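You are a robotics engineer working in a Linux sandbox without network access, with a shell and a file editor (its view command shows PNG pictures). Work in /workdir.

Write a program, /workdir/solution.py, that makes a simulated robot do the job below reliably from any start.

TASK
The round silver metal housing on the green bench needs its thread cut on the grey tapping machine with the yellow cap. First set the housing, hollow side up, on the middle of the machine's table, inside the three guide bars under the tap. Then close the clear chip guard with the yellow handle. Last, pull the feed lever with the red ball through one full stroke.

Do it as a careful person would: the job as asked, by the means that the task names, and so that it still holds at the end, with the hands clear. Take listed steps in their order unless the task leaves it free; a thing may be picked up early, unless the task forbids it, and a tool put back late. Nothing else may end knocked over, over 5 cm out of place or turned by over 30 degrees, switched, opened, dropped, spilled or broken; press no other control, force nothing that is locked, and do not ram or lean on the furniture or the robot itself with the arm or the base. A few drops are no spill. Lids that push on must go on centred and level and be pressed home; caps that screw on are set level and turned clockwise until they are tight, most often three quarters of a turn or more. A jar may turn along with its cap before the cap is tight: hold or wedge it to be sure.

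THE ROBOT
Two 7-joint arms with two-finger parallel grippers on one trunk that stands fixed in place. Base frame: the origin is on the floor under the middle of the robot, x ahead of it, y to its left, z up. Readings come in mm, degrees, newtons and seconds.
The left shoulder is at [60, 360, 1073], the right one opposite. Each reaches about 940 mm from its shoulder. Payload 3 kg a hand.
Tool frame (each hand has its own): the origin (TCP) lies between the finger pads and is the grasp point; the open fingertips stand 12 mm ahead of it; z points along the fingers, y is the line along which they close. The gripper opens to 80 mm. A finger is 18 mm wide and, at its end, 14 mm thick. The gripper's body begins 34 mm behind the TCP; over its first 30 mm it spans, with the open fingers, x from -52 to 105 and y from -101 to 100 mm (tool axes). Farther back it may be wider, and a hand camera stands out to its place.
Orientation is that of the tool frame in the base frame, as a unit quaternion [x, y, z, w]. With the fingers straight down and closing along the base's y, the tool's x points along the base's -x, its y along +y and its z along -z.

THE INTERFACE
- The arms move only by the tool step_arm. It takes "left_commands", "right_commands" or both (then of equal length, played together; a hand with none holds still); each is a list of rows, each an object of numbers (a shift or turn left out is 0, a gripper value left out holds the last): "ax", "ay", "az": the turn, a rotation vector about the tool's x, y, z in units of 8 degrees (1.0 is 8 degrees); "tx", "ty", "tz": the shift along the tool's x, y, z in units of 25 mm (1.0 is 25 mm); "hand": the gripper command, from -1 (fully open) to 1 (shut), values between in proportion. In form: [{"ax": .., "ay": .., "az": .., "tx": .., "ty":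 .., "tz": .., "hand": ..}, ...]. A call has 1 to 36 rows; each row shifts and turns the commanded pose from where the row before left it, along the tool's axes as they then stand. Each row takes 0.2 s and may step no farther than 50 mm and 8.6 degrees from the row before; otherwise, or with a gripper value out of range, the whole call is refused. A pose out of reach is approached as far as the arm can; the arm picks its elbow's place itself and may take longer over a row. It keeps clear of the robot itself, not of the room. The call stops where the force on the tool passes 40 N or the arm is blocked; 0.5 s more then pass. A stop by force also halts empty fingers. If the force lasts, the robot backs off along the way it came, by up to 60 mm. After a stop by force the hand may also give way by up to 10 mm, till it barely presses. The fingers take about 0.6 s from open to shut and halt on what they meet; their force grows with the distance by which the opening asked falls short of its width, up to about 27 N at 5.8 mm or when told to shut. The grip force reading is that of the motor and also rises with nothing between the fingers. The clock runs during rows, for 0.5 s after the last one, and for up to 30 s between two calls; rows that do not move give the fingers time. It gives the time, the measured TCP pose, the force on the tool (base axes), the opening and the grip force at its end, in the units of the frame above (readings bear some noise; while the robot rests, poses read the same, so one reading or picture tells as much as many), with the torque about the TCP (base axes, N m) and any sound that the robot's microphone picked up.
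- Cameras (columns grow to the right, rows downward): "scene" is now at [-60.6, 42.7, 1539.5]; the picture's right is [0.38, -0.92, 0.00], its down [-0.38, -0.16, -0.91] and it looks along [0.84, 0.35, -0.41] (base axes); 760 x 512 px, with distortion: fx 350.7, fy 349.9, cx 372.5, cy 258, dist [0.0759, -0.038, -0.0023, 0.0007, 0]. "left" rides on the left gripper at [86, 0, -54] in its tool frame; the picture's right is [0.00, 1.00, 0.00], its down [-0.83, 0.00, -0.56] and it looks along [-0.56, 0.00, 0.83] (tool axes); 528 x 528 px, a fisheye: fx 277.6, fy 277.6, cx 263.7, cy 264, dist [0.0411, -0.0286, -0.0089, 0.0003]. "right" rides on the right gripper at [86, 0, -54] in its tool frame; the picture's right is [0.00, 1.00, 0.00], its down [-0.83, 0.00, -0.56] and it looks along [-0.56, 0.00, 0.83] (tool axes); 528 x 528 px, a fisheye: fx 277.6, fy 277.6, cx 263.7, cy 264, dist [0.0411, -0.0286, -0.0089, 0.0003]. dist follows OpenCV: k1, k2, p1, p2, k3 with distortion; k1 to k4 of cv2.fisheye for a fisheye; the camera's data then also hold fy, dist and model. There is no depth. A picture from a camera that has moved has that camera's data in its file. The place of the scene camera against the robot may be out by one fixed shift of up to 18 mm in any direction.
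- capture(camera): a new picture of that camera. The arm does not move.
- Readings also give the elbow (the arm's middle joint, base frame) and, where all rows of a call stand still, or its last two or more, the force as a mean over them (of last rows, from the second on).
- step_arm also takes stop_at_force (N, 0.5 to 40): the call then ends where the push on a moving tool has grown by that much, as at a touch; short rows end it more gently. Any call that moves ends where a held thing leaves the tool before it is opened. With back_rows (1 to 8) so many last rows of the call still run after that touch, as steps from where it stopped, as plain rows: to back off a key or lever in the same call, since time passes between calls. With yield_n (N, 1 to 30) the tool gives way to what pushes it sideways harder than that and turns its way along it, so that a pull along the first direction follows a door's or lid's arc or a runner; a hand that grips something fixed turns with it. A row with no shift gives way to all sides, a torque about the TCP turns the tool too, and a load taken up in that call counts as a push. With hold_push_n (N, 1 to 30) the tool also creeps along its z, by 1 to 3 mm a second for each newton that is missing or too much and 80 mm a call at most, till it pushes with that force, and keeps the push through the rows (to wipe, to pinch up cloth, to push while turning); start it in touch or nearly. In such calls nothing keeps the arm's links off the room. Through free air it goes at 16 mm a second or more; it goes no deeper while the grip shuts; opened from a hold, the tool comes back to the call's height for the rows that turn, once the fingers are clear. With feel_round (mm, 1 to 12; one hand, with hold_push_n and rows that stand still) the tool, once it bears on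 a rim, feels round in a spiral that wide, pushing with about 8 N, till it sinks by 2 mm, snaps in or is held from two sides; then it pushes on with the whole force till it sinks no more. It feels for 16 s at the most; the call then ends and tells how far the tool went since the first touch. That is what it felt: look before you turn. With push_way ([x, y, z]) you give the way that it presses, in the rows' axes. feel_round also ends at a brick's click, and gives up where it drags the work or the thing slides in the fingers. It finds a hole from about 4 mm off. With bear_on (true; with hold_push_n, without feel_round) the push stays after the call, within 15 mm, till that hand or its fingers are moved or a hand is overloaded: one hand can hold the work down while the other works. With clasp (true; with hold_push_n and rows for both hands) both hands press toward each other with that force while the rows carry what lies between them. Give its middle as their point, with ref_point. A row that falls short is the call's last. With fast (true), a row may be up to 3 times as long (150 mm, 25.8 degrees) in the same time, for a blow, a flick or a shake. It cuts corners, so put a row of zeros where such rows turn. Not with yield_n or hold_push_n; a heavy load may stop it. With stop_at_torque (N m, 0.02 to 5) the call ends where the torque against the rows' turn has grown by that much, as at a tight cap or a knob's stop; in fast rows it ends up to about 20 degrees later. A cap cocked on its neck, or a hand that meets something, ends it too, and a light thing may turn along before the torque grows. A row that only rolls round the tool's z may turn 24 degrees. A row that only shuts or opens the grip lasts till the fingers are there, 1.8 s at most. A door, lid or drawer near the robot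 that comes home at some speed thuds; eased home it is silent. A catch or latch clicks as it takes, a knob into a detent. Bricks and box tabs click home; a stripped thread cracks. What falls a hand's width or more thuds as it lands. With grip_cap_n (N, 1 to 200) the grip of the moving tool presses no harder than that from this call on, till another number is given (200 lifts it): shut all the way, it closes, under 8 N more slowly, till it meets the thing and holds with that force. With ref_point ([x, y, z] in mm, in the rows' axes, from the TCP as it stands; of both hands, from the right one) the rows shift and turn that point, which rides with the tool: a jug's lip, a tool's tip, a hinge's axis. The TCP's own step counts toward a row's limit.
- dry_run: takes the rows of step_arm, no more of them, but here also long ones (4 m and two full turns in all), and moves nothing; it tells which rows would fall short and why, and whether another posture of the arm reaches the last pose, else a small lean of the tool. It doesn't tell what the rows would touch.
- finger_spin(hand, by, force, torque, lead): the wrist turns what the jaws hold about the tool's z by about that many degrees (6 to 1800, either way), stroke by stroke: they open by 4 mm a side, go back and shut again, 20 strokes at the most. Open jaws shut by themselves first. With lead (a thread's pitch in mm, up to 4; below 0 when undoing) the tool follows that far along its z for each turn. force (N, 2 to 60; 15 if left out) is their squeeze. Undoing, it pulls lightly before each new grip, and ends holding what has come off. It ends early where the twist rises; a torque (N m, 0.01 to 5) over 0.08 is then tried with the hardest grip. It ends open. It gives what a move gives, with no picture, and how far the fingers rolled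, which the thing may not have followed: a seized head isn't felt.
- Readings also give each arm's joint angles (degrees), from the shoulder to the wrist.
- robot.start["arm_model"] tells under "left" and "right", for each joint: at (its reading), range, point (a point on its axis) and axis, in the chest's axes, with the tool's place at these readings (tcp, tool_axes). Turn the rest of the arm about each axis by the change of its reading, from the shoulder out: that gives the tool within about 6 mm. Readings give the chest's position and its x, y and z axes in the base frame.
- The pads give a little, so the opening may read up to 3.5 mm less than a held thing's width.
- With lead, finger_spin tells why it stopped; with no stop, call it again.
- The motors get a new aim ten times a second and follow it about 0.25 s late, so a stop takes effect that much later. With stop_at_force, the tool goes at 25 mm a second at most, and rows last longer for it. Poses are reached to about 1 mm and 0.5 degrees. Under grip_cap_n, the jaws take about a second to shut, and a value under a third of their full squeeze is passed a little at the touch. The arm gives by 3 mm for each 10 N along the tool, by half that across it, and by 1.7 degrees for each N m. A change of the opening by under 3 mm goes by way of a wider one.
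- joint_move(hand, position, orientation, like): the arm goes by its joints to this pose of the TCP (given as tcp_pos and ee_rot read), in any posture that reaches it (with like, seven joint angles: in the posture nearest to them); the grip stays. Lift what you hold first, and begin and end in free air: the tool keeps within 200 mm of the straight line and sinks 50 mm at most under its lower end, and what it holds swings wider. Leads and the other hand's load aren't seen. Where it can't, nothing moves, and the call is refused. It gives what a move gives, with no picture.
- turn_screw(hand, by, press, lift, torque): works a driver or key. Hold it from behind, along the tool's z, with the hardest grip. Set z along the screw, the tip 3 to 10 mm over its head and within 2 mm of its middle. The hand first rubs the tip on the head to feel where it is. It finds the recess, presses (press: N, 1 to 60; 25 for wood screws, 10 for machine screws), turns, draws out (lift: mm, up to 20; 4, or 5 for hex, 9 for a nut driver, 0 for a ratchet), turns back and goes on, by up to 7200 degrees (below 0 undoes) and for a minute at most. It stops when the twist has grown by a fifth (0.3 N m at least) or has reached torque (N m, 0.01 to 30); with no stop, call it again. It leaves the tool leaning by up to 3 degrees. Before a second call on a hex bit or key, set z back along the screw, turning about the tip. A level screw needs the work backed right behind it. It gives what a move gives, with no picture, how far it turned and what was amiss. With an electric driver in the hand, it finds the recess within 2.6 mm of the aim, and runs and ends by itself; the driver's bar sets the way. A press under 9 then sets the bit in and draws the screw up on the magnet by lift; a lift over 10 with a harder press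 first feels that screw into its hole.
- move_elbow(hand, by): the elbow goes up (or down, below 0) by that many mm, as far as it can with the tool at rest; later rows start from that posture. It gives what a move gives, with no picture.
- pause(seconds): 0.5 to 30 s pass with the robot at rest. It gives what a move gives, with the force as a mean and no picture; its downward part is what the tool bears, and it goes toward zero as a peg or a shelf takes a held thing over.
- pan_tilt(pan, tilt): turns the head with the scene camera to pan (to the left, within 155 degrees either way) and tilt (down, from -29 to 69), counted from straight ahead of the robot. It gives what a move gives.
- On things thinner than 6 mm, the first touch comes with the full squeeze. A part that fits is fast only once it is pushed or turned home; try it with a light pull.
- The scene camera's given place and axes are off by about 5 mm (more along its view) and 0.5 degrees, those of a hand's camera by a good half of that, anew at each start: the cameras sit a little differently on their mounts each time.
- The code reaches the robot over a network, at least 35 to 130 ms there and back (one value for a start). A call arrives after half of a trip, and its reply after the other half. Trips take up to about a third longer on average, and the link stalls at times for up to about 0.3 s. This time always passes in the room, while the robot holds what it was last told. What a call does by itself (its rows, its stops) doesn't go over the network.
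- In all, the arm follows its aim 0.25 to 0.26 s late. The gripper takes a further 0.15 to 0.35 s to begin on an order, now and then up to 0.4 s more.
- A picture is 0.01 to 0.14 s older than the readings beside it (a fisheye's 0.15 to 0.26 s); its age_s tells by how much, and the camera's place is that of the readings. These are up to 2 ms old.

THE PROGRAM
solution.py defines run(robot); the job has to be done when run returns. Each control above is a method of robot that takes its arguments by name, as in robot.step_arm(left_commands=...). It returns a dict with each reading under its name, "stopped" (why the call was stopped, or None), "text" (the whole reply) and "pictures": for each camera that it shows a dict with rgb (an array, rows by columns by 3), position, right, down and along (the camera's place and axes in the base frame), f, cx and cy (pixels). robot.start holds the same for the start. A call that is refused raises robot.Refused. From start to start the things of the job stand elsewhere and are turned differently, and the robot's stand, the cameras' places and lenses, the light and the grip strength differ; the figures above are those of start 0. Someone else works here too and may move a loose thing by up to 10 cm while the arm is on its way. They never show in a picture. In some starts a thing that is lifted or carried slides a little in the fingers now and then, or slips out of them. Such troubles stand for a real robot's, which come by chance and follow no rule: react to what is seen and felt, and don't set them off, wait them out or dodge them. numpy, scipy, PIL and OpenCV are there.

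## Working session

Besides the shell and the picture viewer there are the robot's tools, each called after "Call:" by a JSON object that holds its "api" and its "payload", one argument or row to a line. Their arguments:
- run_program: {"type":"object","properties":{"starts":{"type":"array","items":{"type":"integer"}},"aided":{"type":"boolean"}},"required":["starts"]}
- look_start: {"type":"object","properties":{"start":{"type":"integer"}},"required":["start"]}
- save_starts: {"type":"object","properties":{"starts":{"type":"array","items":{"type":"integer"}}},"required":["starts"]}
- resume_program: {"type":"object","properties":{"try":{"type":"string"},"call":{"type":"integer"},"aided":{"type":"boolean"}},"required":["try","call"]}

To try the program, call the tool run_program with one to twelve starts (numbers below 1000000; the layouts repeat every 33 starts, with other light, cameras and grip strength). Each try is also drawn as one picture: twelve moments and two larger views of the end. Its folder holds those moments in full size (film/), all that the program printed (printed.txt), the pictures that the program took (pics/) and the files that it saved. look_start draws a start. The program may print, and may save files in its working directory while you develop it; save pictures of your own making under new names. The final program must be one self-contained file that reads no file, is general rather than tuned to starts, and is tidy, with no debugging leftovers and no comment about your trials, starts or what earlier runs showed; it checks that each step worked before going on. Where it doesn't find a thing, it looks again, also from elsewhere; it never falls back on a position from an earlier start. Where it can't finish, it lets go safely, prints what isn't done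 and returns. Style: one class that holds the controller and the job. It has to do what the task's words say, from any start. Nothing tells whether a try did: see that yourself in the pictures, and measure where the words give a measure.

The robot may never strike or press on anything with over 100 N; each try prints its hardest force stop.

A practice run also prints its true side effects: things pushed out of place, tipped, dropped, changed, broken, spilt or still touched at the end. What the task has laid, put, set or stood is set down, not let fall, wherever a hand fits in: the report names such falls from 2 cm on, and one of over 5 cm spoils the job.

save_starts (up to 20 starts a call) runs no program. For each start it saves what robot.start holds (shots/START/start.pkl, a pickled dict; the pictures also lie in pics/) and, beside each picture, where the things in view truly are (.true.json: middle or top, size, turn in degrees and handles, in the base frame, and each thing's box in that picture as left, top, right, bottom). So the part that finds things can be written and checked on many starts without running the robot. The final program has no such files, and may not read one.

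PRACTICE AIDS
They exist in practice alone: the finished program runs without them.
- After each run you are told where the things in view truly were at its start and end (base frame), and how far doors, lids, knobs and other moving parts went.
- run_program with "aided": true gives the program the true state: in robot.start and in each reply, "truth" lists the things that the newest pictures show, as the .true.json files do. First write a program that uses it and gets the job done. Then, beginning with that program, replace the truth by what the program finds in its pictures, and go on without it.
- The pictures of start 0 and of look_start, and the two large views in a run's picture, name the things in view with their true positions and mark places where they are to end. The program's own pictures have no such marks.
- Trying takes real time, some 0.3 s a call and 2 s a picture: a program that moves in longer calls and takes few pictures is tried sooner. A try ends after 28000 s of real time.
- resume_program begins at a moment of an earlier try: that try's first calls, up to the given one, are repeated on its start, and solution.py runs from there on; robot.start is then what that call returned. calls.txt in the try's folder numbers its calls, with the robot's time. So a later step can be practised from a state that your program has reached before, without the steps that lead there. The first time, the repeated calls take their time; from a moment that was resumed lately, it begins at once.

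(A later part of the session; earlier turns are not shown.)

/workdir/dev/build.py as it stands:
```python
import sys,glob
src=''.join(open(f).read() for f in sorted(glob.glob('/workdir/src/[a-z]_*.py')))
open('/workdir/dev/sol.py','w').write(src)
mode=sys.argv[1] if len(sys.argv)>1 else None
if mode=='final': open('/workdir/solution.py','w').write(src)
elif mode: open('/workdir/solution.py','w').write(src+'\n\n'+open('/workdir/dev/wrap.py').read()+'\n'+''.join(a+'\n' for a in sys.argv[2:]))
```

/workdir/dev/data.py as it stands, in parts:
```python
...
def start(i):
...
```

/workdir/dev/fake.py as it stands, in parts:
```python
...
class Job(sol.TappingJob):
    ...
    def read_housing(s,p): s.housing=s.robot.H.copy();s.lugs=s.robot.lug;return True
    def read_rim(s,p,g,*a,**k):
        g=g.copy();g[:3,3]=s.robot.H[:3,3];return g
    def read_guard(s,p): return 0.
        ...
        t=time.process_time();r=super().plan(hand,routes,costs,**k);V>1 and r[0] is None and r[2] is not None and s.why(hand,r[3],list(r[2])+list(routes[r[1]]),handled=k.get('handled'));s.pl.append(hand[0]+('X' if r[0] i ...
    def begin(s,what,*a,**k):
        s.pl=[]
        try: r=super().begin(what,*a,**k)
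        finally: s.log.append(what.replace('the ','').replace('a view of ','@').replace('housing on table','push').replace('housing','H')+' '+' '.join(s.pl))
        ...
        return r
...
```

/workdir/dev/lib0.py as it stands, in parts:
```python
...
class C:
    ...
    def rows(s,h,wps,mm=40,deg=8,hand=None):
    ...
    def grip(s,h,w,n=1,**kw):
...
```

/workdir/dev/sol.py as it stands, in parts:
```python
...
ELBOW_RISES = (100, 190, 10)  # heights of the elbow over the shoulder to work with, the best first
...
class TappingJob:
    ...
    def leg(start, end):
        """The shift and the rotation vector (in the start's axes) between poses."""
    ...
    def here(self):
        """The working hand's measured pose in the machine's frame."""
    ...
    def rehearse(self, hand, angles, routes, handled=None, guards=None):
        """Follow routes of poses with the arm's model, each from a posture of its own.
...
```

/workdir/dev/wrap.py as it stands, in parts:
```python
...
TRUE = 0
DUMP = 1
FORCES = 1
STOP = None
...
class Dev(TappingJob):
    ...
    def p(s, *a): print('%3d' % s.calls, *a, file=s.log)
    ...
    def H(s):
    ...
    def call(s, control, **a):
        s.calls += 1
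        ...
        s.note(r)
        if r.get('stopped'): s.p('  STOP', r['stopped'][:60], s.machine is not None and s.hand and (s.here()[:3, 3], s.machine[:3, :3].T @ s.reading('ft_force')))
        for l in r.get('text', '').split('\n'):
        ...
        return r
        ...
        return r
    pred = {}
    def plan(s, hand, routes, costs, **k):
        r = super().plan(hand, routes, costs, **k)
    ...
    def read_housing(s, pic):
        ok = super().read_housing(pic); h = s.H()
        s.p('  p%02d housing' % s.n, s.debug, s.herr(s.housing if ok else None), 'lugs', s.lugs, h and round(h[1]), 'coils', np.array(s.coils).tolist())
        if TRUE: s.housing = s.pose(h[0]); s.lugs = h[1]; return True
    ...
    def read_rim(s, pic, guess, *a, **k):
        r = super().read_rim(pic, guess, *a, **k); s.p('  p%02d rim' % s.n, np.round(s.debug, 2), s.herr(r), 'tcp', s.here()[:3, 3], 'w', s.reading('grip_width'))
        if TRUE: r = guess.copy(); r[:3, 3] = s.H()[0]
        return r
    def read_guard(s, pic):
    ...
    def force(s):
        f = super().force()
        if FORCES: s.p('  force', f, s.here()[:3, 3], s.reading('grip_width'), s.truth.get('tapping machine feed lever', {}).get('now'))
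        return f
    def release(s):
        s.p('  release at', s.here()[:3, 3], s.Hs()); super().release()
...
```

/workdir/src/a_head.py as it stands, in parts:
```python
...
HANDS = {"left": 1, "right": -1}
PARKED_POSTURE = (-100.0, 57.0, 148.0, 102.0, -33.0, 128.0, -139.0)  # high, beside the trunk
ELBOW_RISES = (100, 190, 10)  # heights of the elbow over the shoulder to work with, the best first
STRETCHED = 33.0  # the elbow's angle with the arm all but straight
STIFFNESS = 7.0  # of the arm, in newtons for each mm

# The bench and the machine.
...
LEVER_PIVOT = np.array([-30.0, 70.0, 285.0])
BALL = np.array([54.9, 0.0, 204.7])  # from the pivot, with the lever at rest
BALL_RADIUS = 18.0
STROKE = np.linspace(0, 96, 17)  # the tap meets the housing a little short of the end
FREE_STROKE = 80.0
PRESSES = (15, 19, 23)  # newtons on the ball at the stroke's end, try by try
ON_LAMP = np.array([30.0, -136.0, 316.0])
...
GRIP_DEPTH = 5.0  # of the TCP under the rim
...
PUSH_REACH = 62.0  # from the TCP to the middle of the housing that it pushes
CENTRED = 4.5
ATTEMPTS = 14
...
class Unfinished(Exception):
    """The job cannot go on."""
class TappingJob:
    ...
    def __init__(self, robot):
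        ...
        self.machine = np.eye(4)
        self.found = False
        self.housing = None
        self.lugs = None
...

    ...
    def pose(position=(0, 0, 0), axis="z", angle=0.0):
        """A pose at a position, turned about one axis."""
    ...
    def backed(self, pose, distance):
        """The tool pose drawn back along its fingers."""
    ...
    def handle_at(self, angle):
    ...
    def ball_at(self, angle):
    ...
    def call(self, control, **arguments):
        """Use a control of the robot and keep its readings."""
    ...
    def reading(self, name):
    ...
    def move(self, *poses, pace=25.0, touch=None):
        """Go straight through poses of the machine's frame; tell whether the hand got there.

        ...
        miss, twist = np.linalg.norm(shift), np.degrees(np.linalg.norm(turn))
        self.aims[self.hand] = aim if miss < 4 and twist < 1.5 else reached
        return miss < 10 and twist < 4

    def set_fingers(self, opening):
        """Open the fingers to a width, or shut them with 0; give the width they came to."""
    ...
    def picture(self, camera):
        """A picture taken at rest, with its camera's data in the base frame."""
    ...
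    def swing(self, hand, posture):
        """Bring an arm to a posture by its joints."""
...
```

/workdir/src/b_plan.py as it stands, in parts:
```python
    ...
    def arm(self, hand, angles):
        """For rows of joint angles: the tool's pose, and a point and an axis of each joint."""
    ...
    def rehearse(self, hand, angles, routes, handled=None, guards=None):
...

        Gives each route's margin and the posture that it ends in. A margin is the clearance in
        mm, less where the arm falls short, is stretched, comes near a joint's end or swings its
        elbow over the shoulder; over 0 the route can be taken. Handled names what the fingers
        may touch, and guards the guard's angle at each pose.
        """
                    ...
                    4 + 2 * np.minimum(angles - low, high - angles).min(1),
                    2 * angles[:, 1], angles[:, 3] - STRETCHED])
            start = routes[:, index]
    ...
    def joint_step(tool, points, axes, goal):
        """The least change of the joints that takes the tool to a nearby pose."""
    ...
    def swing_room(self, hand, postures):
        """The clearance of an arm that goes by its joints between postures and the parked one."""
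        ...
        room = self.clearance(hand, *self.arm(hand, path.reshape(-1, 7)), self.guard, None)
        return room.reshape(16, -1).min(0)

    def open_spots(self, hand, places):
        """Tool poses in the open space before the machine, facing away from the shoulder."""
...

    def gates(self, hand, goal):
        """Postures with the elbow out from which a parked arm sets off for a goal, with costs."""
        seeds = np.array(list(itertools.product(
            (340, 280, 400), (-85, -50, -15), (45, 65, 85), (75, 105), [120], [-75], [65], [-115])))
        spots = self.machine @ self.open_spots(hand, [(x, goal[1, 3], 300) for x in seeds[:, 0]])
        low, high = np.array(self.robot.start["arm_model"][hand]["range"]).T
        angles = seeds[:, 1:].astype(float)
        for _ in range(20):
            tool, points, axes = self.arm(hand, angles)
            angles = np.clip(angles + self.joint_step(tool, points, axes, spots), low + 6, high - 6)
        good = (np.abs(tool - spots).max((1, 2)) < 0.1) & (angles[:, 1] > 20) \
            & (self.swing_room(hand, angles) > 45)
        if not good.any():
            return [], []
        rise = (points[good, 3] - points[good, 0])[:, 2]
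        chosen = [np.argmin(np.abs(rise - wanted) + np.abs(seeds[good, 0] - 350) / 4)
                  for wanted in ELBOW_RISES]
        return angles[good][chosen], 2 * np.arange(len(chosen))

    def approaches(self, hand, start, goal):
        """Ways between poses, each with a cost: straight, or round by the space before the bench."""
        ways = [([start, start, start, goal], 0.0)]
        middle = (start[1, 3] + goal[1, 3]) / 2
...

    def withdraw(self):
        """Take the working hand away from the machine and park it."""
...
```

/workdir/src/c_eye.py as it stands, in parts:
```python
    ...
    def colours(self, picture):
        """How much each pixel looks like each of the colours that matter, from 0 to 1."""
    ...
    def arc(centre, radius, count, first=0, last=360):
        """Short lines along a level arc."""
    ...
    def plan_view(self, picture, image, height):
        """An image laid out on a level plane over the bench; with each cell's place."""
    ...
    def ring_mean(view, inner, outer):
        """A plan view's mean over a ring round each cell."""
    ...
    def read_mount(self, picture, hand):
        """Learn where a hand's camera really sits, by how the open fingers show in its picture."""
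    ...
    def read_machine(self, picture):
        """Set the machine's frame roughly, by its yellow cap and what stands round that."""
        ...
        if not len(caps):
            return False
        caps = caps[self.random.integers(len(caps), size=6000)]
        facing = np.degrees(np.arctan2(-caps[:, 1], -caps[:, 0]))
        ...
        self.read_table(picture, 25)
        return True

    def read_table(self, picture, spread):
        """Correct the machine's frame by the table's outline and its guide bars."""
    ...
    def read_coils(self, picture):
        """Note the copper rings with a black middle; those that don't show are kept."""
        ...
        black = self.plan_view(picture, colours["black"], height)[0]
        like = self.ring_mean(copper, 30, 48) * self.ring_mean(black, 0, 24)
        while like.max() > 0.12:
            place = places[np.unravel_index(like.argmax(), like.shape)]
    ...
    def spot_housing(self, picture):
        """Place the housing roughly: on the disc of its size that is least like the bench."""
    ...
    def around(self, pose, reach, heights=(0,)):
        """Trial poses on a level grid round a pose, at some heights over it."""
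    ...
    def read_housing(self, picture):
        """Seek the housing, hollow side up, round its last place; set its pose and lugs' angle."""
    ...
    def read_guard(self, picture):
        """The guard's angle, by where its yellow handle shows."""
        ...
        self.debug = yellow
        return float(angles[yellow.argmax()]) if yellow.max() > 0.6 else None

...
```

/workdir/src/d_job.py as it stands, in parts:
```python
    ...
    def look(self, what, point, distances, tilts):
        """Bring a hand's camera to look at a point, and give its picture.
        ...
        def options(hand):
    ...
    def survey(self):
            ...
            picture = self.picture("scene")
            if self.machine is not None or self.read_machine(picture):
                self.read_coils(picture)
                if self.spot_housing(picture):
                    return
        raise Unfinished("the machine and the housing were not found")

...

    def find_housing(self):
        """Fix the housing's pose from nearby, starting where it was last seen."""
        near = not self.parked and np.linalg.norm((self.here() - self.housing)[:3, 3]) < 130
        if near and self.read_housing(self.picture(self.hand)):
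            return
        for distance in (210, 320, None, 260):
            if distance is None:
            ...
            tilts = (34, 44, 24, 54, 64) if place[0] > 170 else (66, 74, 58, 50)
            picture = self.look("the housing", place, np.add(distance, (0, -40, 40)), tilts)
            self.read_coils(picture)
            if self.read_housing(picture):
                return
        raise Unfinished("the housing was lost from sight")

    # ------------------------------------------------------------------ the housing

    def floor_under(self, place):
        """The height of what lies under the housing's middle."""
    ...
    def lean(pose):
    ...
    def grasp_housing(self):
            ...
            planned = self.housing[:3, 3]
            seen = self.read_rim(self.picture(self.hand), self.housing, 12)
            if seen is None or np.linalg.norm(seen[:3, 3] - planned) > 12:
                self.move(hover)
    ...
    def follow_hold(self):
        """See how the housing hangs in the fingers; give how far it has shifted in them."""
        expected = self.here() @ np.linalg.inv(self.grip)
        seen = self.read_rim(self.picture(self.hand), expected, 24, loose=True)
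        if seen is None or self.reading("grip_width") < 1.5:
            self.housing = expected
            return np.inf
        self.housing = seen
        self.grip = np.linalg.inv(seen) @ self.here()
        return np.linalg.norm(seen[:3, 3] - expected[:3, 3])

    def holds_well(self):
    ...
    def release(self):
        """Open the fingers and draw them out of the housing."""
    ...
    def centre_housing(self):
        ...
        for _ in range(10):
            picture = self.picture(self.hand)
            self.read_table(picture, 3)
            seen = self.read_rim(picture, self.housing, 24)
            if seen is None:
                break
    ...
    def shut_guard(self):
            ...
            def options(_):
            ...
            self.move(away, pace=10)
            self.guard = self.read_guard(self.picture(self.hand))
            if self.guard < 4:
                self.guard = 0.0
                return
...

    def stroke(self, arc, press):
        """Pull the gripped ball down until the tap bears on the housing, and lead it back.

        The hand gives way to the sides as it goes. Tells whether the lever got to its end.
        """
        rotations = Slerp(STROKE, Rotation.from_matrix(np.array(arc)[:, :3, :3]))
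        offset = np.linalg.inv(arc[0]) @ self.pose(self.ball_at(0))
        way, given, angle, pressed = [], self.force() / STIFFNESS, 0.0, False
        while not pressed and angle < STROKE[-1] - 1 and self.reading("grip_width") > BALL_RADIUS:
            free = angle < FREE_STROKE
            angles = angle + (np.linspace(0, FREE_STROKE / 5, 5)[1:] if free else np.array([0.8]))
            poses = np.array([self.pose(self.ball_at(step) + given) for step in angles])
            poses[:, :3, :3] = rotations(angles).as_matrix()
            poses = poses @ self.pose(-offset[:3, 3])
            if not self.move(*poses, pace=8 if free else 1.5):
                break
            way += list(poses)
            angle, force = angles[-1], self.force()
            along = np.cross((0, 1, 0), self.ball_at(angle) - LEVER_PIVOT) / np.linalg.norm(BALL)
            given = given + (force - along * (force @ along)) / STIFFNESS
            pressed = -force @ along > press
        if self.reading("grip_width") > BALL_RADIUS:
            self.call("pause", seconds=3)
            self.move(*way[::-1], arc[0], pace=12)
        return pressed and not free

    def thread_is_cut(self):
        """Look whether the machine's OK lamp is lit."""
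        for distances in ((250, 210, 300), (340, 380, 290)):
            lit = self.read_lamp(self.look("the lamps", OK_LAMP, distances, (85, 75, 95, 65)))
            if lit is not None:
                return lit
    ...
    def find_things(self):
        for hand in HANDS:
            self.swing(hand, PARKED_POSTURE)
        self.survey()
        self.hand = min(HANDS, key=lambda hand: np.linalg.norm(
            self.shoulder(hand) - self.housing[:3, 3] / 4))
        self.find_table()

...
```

View /workdir/pics/a.png

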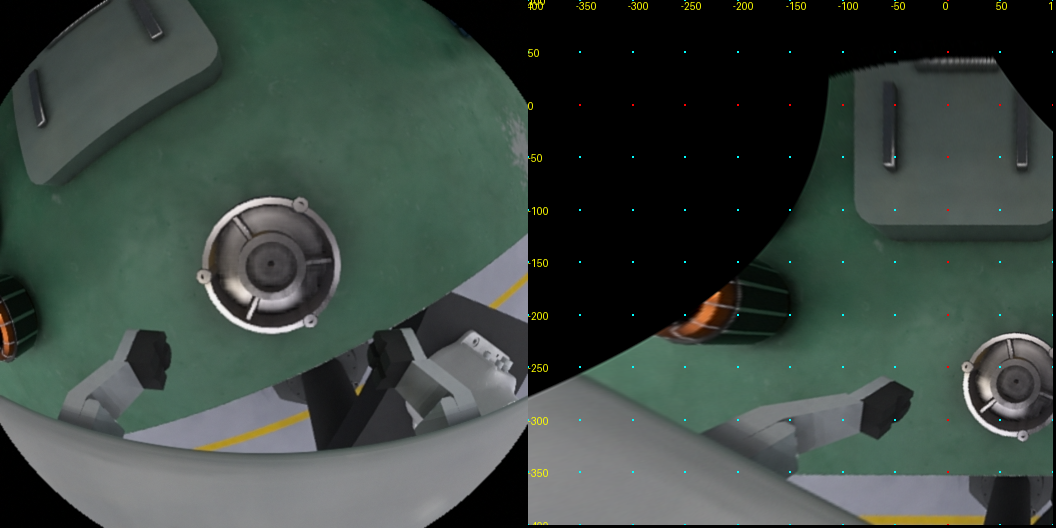

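```bash
cd /workdir && python3 - <<'E'
def rep(p,*pairs):
    s=open(p).read()
    for a,b in pairs:
        assert s.count(a)==1,(p,a,s.count(a))
        s=s.replace(a,b)
    open(p,'w').write(s)
rep('src/a_head.py',
("        self.found = False\n",""),
("STRETCHED = 33.0  # the elbow's angle with the arm all but straight\n","STRETCHED = 33.0  # the elbow's angle with the arm all but straight\nFOLDED = 156.0  # and with the wrist about to meet the shoulder\n"),
("FREE_STROKE = 80.0\nPRESSES = (15, 19, 23)","FREE_STROKE = 84.0\nPRESSES = (11, 15, 19)"),
("CENTRED = 4.5","CENTRED = 3.5"),
('''        self.aims[self.hand] = aim if miss < 4 and twist < 1.5 else reached
        return miss < 10 and twist < 4
''','''        loaded = np.linalg.norm(self.reading("ft_force")) > 8
        self.aims[self.hand] = aim if loaded or miss < 3.5 and twist < 1.5 else reached
        return miss < 12 and twist < 4
'''))
rep('src/b_plan.py',
("2 * angles[:, 1], angles[:, 3] - STRETCHED])","2 * angles[:, 1], angles[:, 3] - STRETCHED, 2 * (FOLDED - angles[:, 3])])"),
("mm, less where the arm falls short, is stretched, comes near a joint's end or swings its\n        elbow over the shoulder; over 0 the route can be taken. Handled names what the fingers\n        may touch, and guards the guard's angle at each pose.",
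 "mm, less where the arm falls short, is stretched or folded, comes near a joint's end or\n        swings its elbow over the shoulder; over 0 the route can be taken. Handled names what\n        the fingers may touch, and guards the guard's angle at each pose."),
("            & (self.swing_room(hand, angles) > 45)","            & (angles[:, 3] < FOLDED - 8) & (self.swing_room(hand, angles) > 45)"))
s=open('src/b_plan.py').read()
a=s.index("    def begin(");b=s.index("    def withdraw(")
s=s[:a]+'''    def choose(self, options, whim, **scene):
        """The best hand and route for a task, the way there and its first posture; or None.

        Options gives, for a hand, pairs of a route and its cost; whim adds chance to the costs.
        The working hand stays in use unless the other would do clearly better.
        """
        plans = []
        for hand in sorted(HANDS, key=lambda name: name != self.hand):
            pairs = list(options(hand))
            if not pairs or plans and plans[0][0] > 5:
                continue
            routes, costs = zip(*pairs)
            costs = costs + self.random.uniform(0, whim, len(costs))
            worth, index, way, posture = self.plan(hand, routes, costs, **scene)
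            if worth is not None:
                plans.append((worth + 12 * (hand == self.hand), hand, routes[index], way, posture))
        return max(plans, key=lambda plan: plan[0])[1:] if plans else None

    def begin(self, what, options, opening=None, **scene):
        """Take a hand to the start of the best route for a task, and give that route."""
        for attempt in range(4):
            plan = self.choose(options, 10 * attempt, **scene)
            if plan is None:
                if self.parked:
                    break
                self.withdraw()
                continue
            hand, route, way, posture = plan
            if hand != self.hand or self.parked:
                self.withdraw()
                self.hand, self.parked = hand, False
                self.swing(hand, posture)
            if self.move(*way):
                if opening is not None:
                    self.set_fingers(opening)
                return list(route)
        raise Unfinished(f"no arm has a clear way to {what}")

'''+s[b:]
open('src/b_plan.py','w').write(s)
rep('src/c_eye.py',
('''        like = self.ring_mean(copper, 30, 48) * self.ring_mean(black, 0, 24)
''','''        shown = self.plan_view(picture, np.ones_like(colours["black"]), height)[0]
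        like = self.ring_mean(copper, 30, 48) * self.ring_mean(black, 0, 24) \\
            * (self.ring_mean(shown, 0, 64) > 0.99)
'''),
("        return float(angles[yellow.argmax()]) if yellow.max() > 0.6 else None","        best = (yellow - angles / 400).argmax()\n        return float(angles[best]) if yellow[best] > 0.55 else None"))
s=open('src/d_job.py').read()
rep('src/d_job.py',
('''            if self.machine is not None or self.read_machine(picture):
                self.read_coils(picture)
                if self.spot_housing(picture):
                    return
''','''            if self.housing is None:
                if not self.read_machine(picture):
                    continue
                self.coils = []
                self.read_coils(picture)
            if self.spot_housing(picture):
                return
'''),
('''        if near and self.read_housing(self.picture(self.hand)):
            return
''','''        if near and self.read_bench(self.picture(self.hand)):
            return
'''),
('''            picture = self.look("the housing", place, np.add(distance, (0, -40, 40)), tilts)
            self.read_coils(picture)
            if self.read_housing(picture):
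                return
''','''            if self.read_bench(self.look("the housing", place, np.add(distance, (0, -40, 40)), tilts)):
                return
'''),
('''    def find_housing(self):''','''    def read_bench(self, picture):
        """Bring the table, the coils and the housing up to date; tell whether the housing showed."""
        if self.floor_under(self.housing[:3, 3]) == 0:
            self.read_table(picture, 3)
        self.read_coils(picture)
        return self.read_housing(picture)

    def find_housing(self):'''),
('''            seen = self.read_rim(self.picture(self.hand), self.housing, 12)
''','''            seen = self.read_rim(self.picture(self.hand), self.around(self.housing, 12),
                                 loose=self.lean(self.housing) > 0)
'''),
('''        seen = self.read_rim(self.picture(self.hand), expected, 24, loose=True)
''','''        seen = self.read_rim(self.picture(self.hand), self.around(expected, 16, range(4, -21, -4)),
                             loose=True)
'''),
('''        """See how the housing hangs in the fingers; give how far it has shifted in them."""''','''        """See how the housing hangs in the fingers; tell whether it is still in them."""'''),
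('''            return np.inf
''','''            return False
'''),
('''        return np.linalg.norm(seen[:3, 3] - expected[:3, 3])
''','''        return True
'''),
('''        return self.follow_hold() < np.inf and self.grip[2, 3] < 7 - GRIP_DEPTH \\
            and self.lean(self.housing) < 12
''','''        return self.follow_hold() and self.grip[2, 3] < 7 - GRIP_DEPTH \\
            and self.lean(self.housing) < 12
'''),
('''            picture = self.picture(self.hand)
            self.read_table(picture, 3)
            seen = self.read_rim(picture, self.housing, 24)
''','''            seen = self.read_rim(self.picture(self.hand), self.around(self.housing, 32))
'''),
('''            self.guard = self.read_guard(self.picture(self.hand))
            if self.guard < 4:
''','''            self.find_guard()
            if self.guard < 4:
'''),
('''    # ------------------------------------------------------------------ the housing
''','''    def find_guard(self):
        """Fix the guard's angle, from where the hand is or else from farther off."""
        angle = self.read_guard(self.picture(self.hand))
        if angle is None:
            angle = self.read_guard(self.look("the guard", self.handle_at(40), (260, 300), (75, 65, 85)))
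        if angle is None:
            raise Unfinished("the guard's handle was not made out")
        self.guard = angle

    # ------------------------------------------------------------------ the housing
'''),
('''        for hand in HANDS:
            self.swing(hand, PARKED_POSTURE)
''','''        for hand in HANDS:
            self.read_mount(dict(self.robot.start["pictures"][hand]), hand)
            self.swing(hand, PARKED_POSTURE)
            if hand not in self.mounts:
                self.read_mount(self.picture(hand), hand)
'''))
s=open('src/d_job.py').read()
a=s.index("    def stroke(self");b=s.index("    def thread_is_cut(")
s=s[:a]+'''    def stroke(self, arc, press):
        """Pull the gripped ball down until the tap bears on the housing, and lead it back.

        The hand gives way to the sides as it goes. Tells whether the lever got to its end.
        """
        turns = Slerp(STROKE, Rotation.from_matrix(np.array(arc)[:, :3, :3]))
        short = np.linalg.norm(arc[0][:3, 3] - self.ball_at(0))
        legs = list(np.linspace(0, FREE_STROKE, 21)[1:].reshape(5, 4)) \\
            + list(np.arange(FREE_STROKE + 0.7, STROKE[-1], 0.7)[:, None])
        given = self.force() / STIFFNESS
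        way, pressed = [self.pose(given) @ arc[0]], False
        for angles in legs:
            poses = np.array([self.pose(self.ball_at(angle) + given) for angle in angles])
            poses[:, :3, :3] = turns(angles).as_matrix()
            poses = self.backed(poses, short)
            free = angles[-1] <= FREE_STROKE
            if not self.move(*poses, pace=8 if free else 1.5):
                break
            way += list(poses) * int(free)
            force = self.force()
            along = np.cross((0, 1, 0), self.ball_at(angles[-1]) - LEVER_PIVOT) / np.linalg.norm(BALL)
            given = given + (force - along * (force @ along)) / STIFFNESS
            pressed = -force @ along > press
            if pressed or self.reading("grip_width") < BALL_RADIUS:
                break
        if self.reading("grip_width") > BALL_RADIUS:
            self.call("pause", seconds=2)
            self.move(*way[::-1], pace=15)
        return pressed and not free

'''+s[b:]
open('src/d_job.py','w').write(s)
rep('dev/wrap.py',
("        r = super().read_rim(pic, guess, *a, **k); s.p(","        r = super().read_rim(pic, guess, *a, **k)\n        if sys._getframe(1).f_code.co_name == 'read_housing': return r\n        s.p("),
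("        if TRUE: r = guess.copy(); r[:3, 3] = s.H()[0]\n",""),
("s.p('  p%02d housing' % s.n, s.debug,","s.p('  p%02d housing' % s.n, np.round(s.debug, 2),"),
("'coils', np.array(s.coils).tolist())","'coils', np.array(s.coils).astype(int).ravel())"),
("s.machine is not None and s.hand and","s.hand and"),
("FORCES = 1","FORCES = 0"),
("    def release(s):","    def stroke(s, *a):\n        s.fs = []; r = super().stroke(*a); F = np.array(s.fs); s.p('  stroke', r, len(F), 'side %.0f' % np.abs(F[:, 1]).max(), 'last', F[-3:, 2], 'max', np.linalg.norm(F[:-2], axis=1).max(initial=0).round()); return r\n    def read_mount(s, pic, h):\n        super().read_mount(pic, h); s.p('mount', h, s.mounts.get(h), round(s.debug, 2))\n    def release(s):"),
("        f = super().force()\n","        f = super().force(); s.fs.append(f)\n"),
("    pred = {}\n","    pred = {}; fs = []\n"))
rep('dev/fake.py',
("""    def read_rim(s,p,g,*a,**k):
        g=g.copy();""","""    def read_mount(s,p,h): s.mounts[h]=sol.CAMERA
    def read_rim(s,p,g,*a,**k):
        g=g[0].copy();"""))
E
python3 dev/build.py; cd dev; cat all.sh; bash all.sh | cut -c1-220
```

```text
export OMP_NUM_THREADS=1 OPENBLAS_NUM_THREADS=1; (python3 fake.py q ${A:-0 1 2 3 4 5 6 7 8 9} > f1.txt 2>&1 & python3 fake.py q ${B:-10 11 12 13 14 15 16 17 18 19} > f2.txt 2>&1; wait); cat f1.txt f2.txt | grep -v "^The hand stays" | cut -c1-230
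0 OK [  10.   61.   27. -137.][ 72. 137.] @table l30/2 | @H l30/0 | H lX rX l5/21 rX | push l19/4 | guard l13/5 | lever l28/3 | @lamps l30/5
1 OK [  16.   67.    7. -151.][ 72. 141.] @table l28/2 | @H l30/0 | H l9/14 | push l19/0 | guard l8/0 | lever l29/2 | @lamps l29/0
2 Not done: setting the housing on the table, closing the guard, pulling the lever (no arm has a clear way to the housing). [  47.   63.   39. -148.][66. 81.] @table rX l28/8 | @H l30/0 | H lX rX lX rX
3 OK [  59.   43.   42. -133.][ 88. 126.] @table l28/2 | @H l29/0 | H l9/12 | push l20/0 | guard l8/0 | lever lX r10/9 | @lamps r20/0
4 OK [  42.   73.   32. -204.][ 93. 147.] @table r30/2 | @H r30/5 | H r12/14 | push r18/0 | guard r11/2 | lever r29/2 | @lamps r29/0
5 OK [  35.   58.   30. -204.][ 94. 135.] @table l30/2 | @H l30/0 | H l11/11 | push l18/0 | guard l8/0 | lever l25/4 | @lamps l30/0
6 OK [  44.   54.   58. -127.][ 87. 141.] @table r30/2 | @H r29/0 | H r2/15 lX | push r17/0 | guard r10/2 | lever r29/2 | @lamps r29/0
7 OK [  64.   69.   49. -133.][ 97. 149.] @table r30/5 | @H r28/6 | H r9/17 lX | push r3/2 | guard r8/0 | lever r29/2 | @lamps r29/2
8 OK [  55.   68.   27. -137.][ 91. 141.] @table r30/5 | @H r30/0 | H r9/16 | push r18/3 | guard r8/0 | lever r29/2 | @lamps r29/0
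9 OK [  54.   74.   29. -204.][ 93. 135.] @table r30/2 | @H r30/0 | H r12/12 | push r9/0 | guard r11/2 | lever r29/2 | @lamps r29/0
10 OK [  21.   77.    7. -145.][ 78. 147.] @table l28/5 | @H l30/3 | H l7/13 | push l20/0 | guard l8/0 | lever l29/2 | @lamps l29/0
11 OK [  47.   68.   28. -154.][ 90. 141.] @table l30/5 | @H l30/0 | H l9/17 rX | push l20/0 | guard l8/0 | lever l29/2 | @lamps l29/0
12 OK [  45.   78.   29. -139.][ 83. 148.] @table l28/5 | @H l30/0 | H l9/17 rX | push l20/0 | guard l8/0 | lever l29/2 | @lamps l29/0
13 OK [  31.   62.   25. -198.][ 90. 127.] @table r30/2 | @H r30/0 | H r16/16 | push r22/0 | guard r11/2 | lever r29/3 | @lamps r30/0
14 OK [  32.   58.   28. -204.][ 93. 140.] @table l30/2 | @H l30/0 | H l12/11 | push l18/0 | guard l8/0 | lever l25/4 | @lamps l30/0
15 OK [  15.   79.    8. -205.][ 81. 141.] @table r28/2 | @H r30/0 | H r6/12 | push r14/0 | guard r11/2 | lever r29/2 | @lamps r29/0
16 OK [  15.   60.   17. -144.][ 77. 131.] @table r28/2 | @H r30/0 | H r9/14 | push r20/0 | guard r11/2 | lever r27/3 | @lamps r30/0
17 OK [  45.   61.   25. -203.][ 89. 139.] @table l30/2 | @H l29/3 | H l9/10 | push l19/3 | guard l8/0 | lever l28/2 | @lamps l29/0
18 OK [  13.   59.   20. -155.][ 72. 141.] @table l28/2 | @H l30/0 | H l9/19 r7/19 | push l20/0 | guard l8/0 | lever l29/2 | @lamps l29/5
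19 OK [  18.   39.   15. -181.][ 81. 130.] @table l28/2 | @H l30/0 | H l8/9 | push l20/0 | guard l8/0 | lever l6/4 | @lamps l30/0
```

```bash
cd /workdir && python3 - <<'E'
s=open('src/b_plan.py').read()
a=s.index("    def gates(");b=s.index("    def approaches(")
s=s[:a]+'''    def gates(self, hand, goal):
        """Postures with the elbow out from which a parked arm sets off for a goal, with costs."""
        seeds = np.array(list(itertools.product(
            (340, 280, 400), (0, -130, 130, -260, 260), (300, 440),
            (-85, -50, -15), (45, 75), (75, 105), [120], [-75], [65], [-115])), float)
        spots = self.machine @ self.open_spots(hand, seeds[:, :3] + (0, goal[1, 3], 0))
        low, high = np.array(self.robot.start["arm_model"][hand]["range"]).T
        angles = seeds[:, 3:]
        for _ in range(20):
            tool, points, axes = self.arm(hand, angles)
            angles = np.clip(angles + self.joint_step(tool, points, axes, spots), low + 6, high - 6)
        good = (np.abs(tool - spots).max((1, 2)) < 0.1) & (angles[:, 1] > 20) \\
            & (angles[:, 3] < FOLDED - 10)
        good[good] = self.swing_room(hand, angles[good]) > 45
        if not good.any():
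            return [], []
        rise = (points[good, 3] - points[good, 0])[:, 2]
        detour = np.abs(seeds[good, :3] - (350, 0, 300)).sum(1) / 4
        chosen = [np.argmin(np.abs(rise - wanted) + detour) for wanted in ELBOW_RISES]
        return angles[good][chosen], 2 * np.arange(len(chosen))

'''+s[b:]
s=s.replace("return room.reshape(16, -1).min(0)","return room.reshape(16, len(postures)).min(0)")
open('src/b_plan.py','w').write(s)
E
python3 dev/build.py; cd dev; export OMP_NUM_THREADS=1 OPENBLAS_NUM_THREADS=1; python3 fake.py w 2 | cut -c1-200 | head -70
```

```text
a view of the table right ['r20/8'] [191. -91. 184.] hd -29 -29 tilt 70 [-73.  35.  93. 139. -96. 104. -42.]
  margin [-14.]
    [191. -91. 184.] 48 [-73.  35.  93. 139. -96. 104. -42.]
    [191. -91. 184.] 48 [-73.  35.  93. 139. -96. 104. -42.]
    [191. -91. 184.] 48 [-73.  35.  93. 139. -96. 104. -42.]
    [204. -70. 182.] 34 [-84.  38. 102. 143. -94. 101. -43.]
    [217. -49. 179.] 31 [-92.  44. 109. 148. -92. 100. -46.]
    [230. -28. 177.] 29 [-99.  50. 113. 151. -90.  98. -49.]
    [243.  -7. 175.] 28 [-105.   57.  117.  155.  -88.   97.  -52.]
    [256.  14. 172.] 25 [-111.   64.  119.  158.  -85.   97.  -56.]
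    [269.  35. 170.] 23 [-117.   70.  121.  161.  -82.   96.  -61.]
    [282.  56. 167.] 30 [-123.   77.  122.  163.  -78.   96.  -65.]
    [282.  56. 167.] 30 [-123.   77.  122.  163.  -78.   96.  -65.]
    [269.  35. 170.] 23 [-117.   70.  121.  161.  -82.   96.  -61.]
a view of the housing left ['rX', 'l28/0'] [310.  54. 122.] hd -12 -12 tilt 34 [  36.   68.   60.   66.  -81.   48. -133.]
  margin [-200.]
    [310.  54. 122.] 64 [  36.   68.   60.   66.  -81.   48. -133.]
    [310.  54. 122.] 64 [  36.   68.   60.   66.  -81.   48. -133.]
    [319.  67.  85.] 93 [  34.   72.   61.   68.  -82.   41. -145.]
    [328.  80.  49.] 81 [  33.   79.   63.   68.  -80.   36. -161.]
    [319.  87.  32.] 65 [  36.   82.   63.   62.  -79.   36. -164.]
    [300. 101.   0.] 32 [  45.   89.   64.   47.  -76.   37. -171.]
    [300. 101.  15.] 47 [  44.   87.   65.   49.  -76.   37. -171.]
    [276.  79.   3.] 35 [  49.   92.   67.   34.  -70.   40. -182.]
    [270.  52. -16.] 16 [  48.   92.   63.   34.  -64.   40. -185.]
    [264.  42.   1.] 33 [  48.   90.   59.   34.  -58.   40. -187.]
    [260.  30.  -0.] 31 [  48.   89.   56.   34.  -54.   40. -189.]
    [256.  15.  -5.] 27 [  47.   88.   53.   34.  -49.   40. -191.]
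    [250.  -7. -11.] 21 [  47.   87.   48.   34.  -43.   39. -194.]
    [245. -23. -12.] 19 [  47.   86.   43.   34.  -36.   39. -197.]
    [270.  52. -16.] 16 [  48.   92.   63.   34.  -64.   40. -185.]
  margin [-20.]
    [ 280. -150.  300.] 94 [-103.   61.  125.  145.  -78.   67. -114.]
    [ 220. -155.  300.] 67 [ -95.   57.  117.  129.  -64.   75. -125.]
    [ 200. -156.  253.] 27 [ -92.   56.  109.  127.  -64.   74. -126.]
    [ 200. -156.  183.] -2 [ -90.   56.  101.  132.  -71.   67. -122.]
    [ 200. -156.  113.] 15 [ -87.   57.   91.  134.  -79.   60. -118.]
    [ 205. -110.   83.] 1 [ -96.   60.   89.  142.  -85.   54. -128.]
    [211. -41.  73.] 10 [-113.   65.   88.  151.  -88.   48. -149.]
    [218.  28.  63.] 24 [-129.   69.   86.  157.  -86.   45. -177.]
    [225.  97.  53.] 77 [-144.   74.   83.  160.  -77.   48. -209.]
    [222.  78.  18.] 50 [-137.   74.   76.  157.  -85.   44. -205.]
    [221.  69.  15.] 47 [-135.   74.   75.  157.  -86.   43. -203.]
    [160.  59.  15.] 43 [-127.   75.   75.  148.  -92.   41. -186.]
    [140.  56.  48.] 37 [-126.   74.   80.  147.  -88.   43. -182.]
    [76. 35. 48.] 13 [-116.   76.   79.  135.  -85.   45. -184.]
    [33. 21. 35.] -13 [-108.   78.   77.  126.  -85.   45. -186.]
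    [43. 42. 79.] -20 [-114.   76.   83.  130.  -79.   48. -188.]
    [40. 35. 64.] -20 [-112.   77.   81.  129.  -81.   47. -188.]
  margin [-200.]
    [280.  19. 300.] 86 [  37.   70.   84.   49.  -86.   67. -155.]
    [280.  19. 300.] 86 [  37.   70.   84.   49.  -86.   67. -155.]
    [271.  19. 254.] 62 [  35.   75.   86.   49.  -83.   62. -168.]
    [261.  19. 209.] 25 [  36.   81.   88.   45.  -80.   60. -184.]
    [252.  19. 163.] 13 [  45.   87.   92.   29.  -75.   61. -206.]
    [259.  16. 123.] 24 [  44.   90.   92.   29.  -70.   62. -209.]
    [266.  14.  95.] 41 [  43.   92.   92.   29.  -66.   62. -209.]
    [278.  12.  62.] 73 [  42.   93.   89.   29.  -58.   64. -209.]
    [283.  17.  48.] 74 [  43.   93.   86.   29.  -55.   63. -209.]
    [290.  29.  28.] 53 [  44.   93.   80.   29.  -48.   61. -209.]
    [291.  30.  23.] 49 [  44.   92.   74.   29.  -42.   60. -208.]
    [285.  23.  21.] 47 [  45.   91.   70.   29.  -39.   58. -207.]
    [273.   9.  21.] 48 [  45.   89.   63.   29.  -33.   55. -207.]
    [265.  -2.  29.] 56 [  46.   87.   56.   29.  -27.   53. -208.]
    [260. -10.  32.] 59 [  46.   85.   52.   29.  -23.   52. -208.]
    [256. -18.  35.] 62 [  46.   84.   48.   29.  -19.   52. -208.]
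    [250. -33.  37.] 64 [  47.   83.   42.   29.  -13.   51. -209.]
    [245. -46.  43.] 63 [  47.   82.   38.   29.  -10.   51. -209.]
    [252.  19. 163.] 13 [  45.   87.   92.   29.  -75.   61. -206.]
  margin [-25.]
```

```bash
cd /workdir && cat > dev/x_fold.py <<'E'
def run(robot):
    s = Dev(robot); s.hand = 'right'; s.parked = False; s.machine = s.pose((619, -619, 835), 'z', 135)
    global FOLDED; FOLDED = 200
    q0 = s.reading('joint angles'); s.p(q0, s.here()[:3, 3]); start = s.here()
    for tilt in (36, 20, 5):
      for hd in (-60, -30, 0, 30, 70):
        goal = s.tool((300, 62, 45), hd, tilt)
        shift, turn = s.leg(start, goal); n = 8; rows = []; axes = start[:3, :3]; step = Rotation.from_rotvec(turn / n).as_matrix()
        for _ in range(n):
            row = np.concatenate([np.degrees(turn) / 8, axes.T @ shift / 25]) / n; rows.append(dict(zip(("ax", "ay", "az", "tx", "ty", "tz"), row.tolist()))); axes = axes @ step
        r = robot.dry_run(right_commands=rows)
        m, q = s.rehearse('right', q0[None], [[goal]])
        s.p(tilt, hd, m, q[0].round(), r['text'][:330].replace('\n', ' '))
E
python3 dev/build.py dev "TRUE=1" "$(cat dev/x_fold.py)"
```

```text
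(no output)
```

Call:
{"api": "resume_program", "payload": {
  "try": "012_start2",
  "call": 10,
  "aided": true
}}

```text
start 2: the program ran to its end; ended at 33 s after 15 calls; force stops 0; side effects: none; picture: runs/014_start2/film.png
truly, at the start (base frame, mm): bare bearing housing middle [384.0, -472.0, 820.0], turned 174.0 degrees; tapping machine table top [619.0, -619.0, 835.0], turned 135.0 degrees; tapping machine chip guard middle [535.0, -535.0, 1083.0], turned to 100.0 degrees (shut 0.0, open 100.0); tapping machine feed lever middle [570.0, -669.0, 1227.0], turned to -0.0 degrees (shut 0.0, open 100.0)
truly, at the end (base frame, mm): bare bearing housing middle [384.0, -472.0, 820.0], turned 174.0 degrees; tapping machine table top [619.0, -619.0, 835.0], turned 135.0 degrees; tapping machine chip guard middle [535.0, -535.0, 1083.0], turned to 100.0 degrees (shut 0.0, open 100.0); tapping machine feed lever middle [570.0, -669.0, 1227.0], turned to -0.0 degrees (shut 0.0, open 100.0); tapping machine tap middle [619.0, -619.0, 983.0], turned to 0.0 degrees (shut 0.0, open 360.0); tapping machine quill middle [619.0, -619.0, 1075.0], slid to -0.0 (shut 0.0, open 85.0); tapping machine power switch middle [704.0, -473.0, 1107.0], turned to 90.0 degrees (shut 0.0, open 90.0); varnished stator middle [677.0, -310.0, 832.0], turned 177.0 degrees; varnished stator middle [769.0, -402.0, 832.0], turned 154.0 degrees
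truly, parts that move: tapping machine chip guard turns from 0 (shut) to 100 (open) degrees: 100 at the start, 100 to 100 on the way, 100 at the end; tapping machine feed lever turns from 0 (shut) to 100 (open) degrees: -0 at the start, -0 to -0 on the way, -0 at the end; tapping machine power switch turns from 0 (shut) to 90 (open) degrees: 90 at the start, 90 to 90 on the way, 90 at the end; tapping machine quill slides from 0 (shut) to 85 (open) mm: -0 at the start, -0 to -0 on the way, -0 at the end; tapping machine tap turns from 0 (shut) to 360 (open) degrees: 0 at the start, 0 to 0 on the way, 0 at the end
```

```bash
cd /workdir && cat runs/014_start2/log.txt
```

```text
  0 [-135.3   54.1  123.1  165.4  -74.2   70.5  -66.5] [278.3  53.9 128.5]
  0 36 -60 [21.1] [-117.   24.  111.  161.  -67.   65.  -25.] every row is in reach
  0 36 -30 [11.4] [-126.   35.  114.  170.  -92.   63.  -41.] every row is in reach
  0 36 0 [-200.] [-139.   47.  106.  174. -118.   53.  -67.] right hand would fall short: row 4, 5, 6, 7, 8 (row 4: the arm would meet the robot's body; short by 9.0 mm and 3.0 degrees; another posture of the arm reaches the last pose)
  0 36 30 [-200.] [-146.   53.   89.  174. -132.   34. -103.] right hand would fall short: row 3, 4, 5, 6, 7, 8 (row 3: the arm would meet the robot's body; short by 10.0 mm and 7.0 degrees; another posture of the arm reaches the last pose)
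  0 36 70 [-200.] [-144.   51.   75.  171.  -98.   13. -181.] right hand would fall short: row 2, 3, 4, 5, 6, 7, 8 (row 2: the arm would meet the robot's body; short by 8.0 mm and 9.0 degrees; another posture of the arm reaches the last pose)
  0 20 -60 [21.4] [-125.   38.  108.  164.  -71.   61.  -33.] every row is in reach
  0 20 -30 [14.4] [-130.   45.  107.  169.  -85.   59.  -56.] every row is in reach
  0 20 0 [7.1] [-137.   53.  102.  172.  -97.   54.  -87.] right hand would fall short: row 5, 6, 7, 8 (row 5: the arm would meet the robot's body; short by 10.0 mm and 3.0 degrees; another posture of the arm reaches the last pose)
  0 20 30 [5.] [-142.   59.   94.  173. -101.   47. -123.] right hand would fall short: row 4, 5, 6, 7, 8 (row 4: the arm would meet the robot's body; short by 9.0 mm and 6.0 degrees; another posture of the arm reaches the last pose)
  0 20 70 [5.] [-144.   65.   88.  171.  -88.   45. -179.] right hand would fall short: row 3, 4, 5, 6, 7, 8 (row 3: the arm would meet the robot's body; short by 10.0 mm and 11.0 degrees; another posture of the arm reaches the last pose)
  0 5 -60 [21.6] [-131.   48.  102.  165.  -70.   57.  -42.] every row is in reach
  0 5 -30 [19.5] [-132.   53.  101.  166.  -75.   58.  -70.] every row is in reach
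  0 5 0 [17.2] [-133.   58.   99.  167.  -79.   59. -100.] every row is in reach
  0 5 30 [15.2] [-134.   62.   97.  167.  -80.   61. -131.] every row is in reach
  0 5 70 [13.] [-134.   66.   95.  166.  -79.   63. -174.] every row is in reach
```

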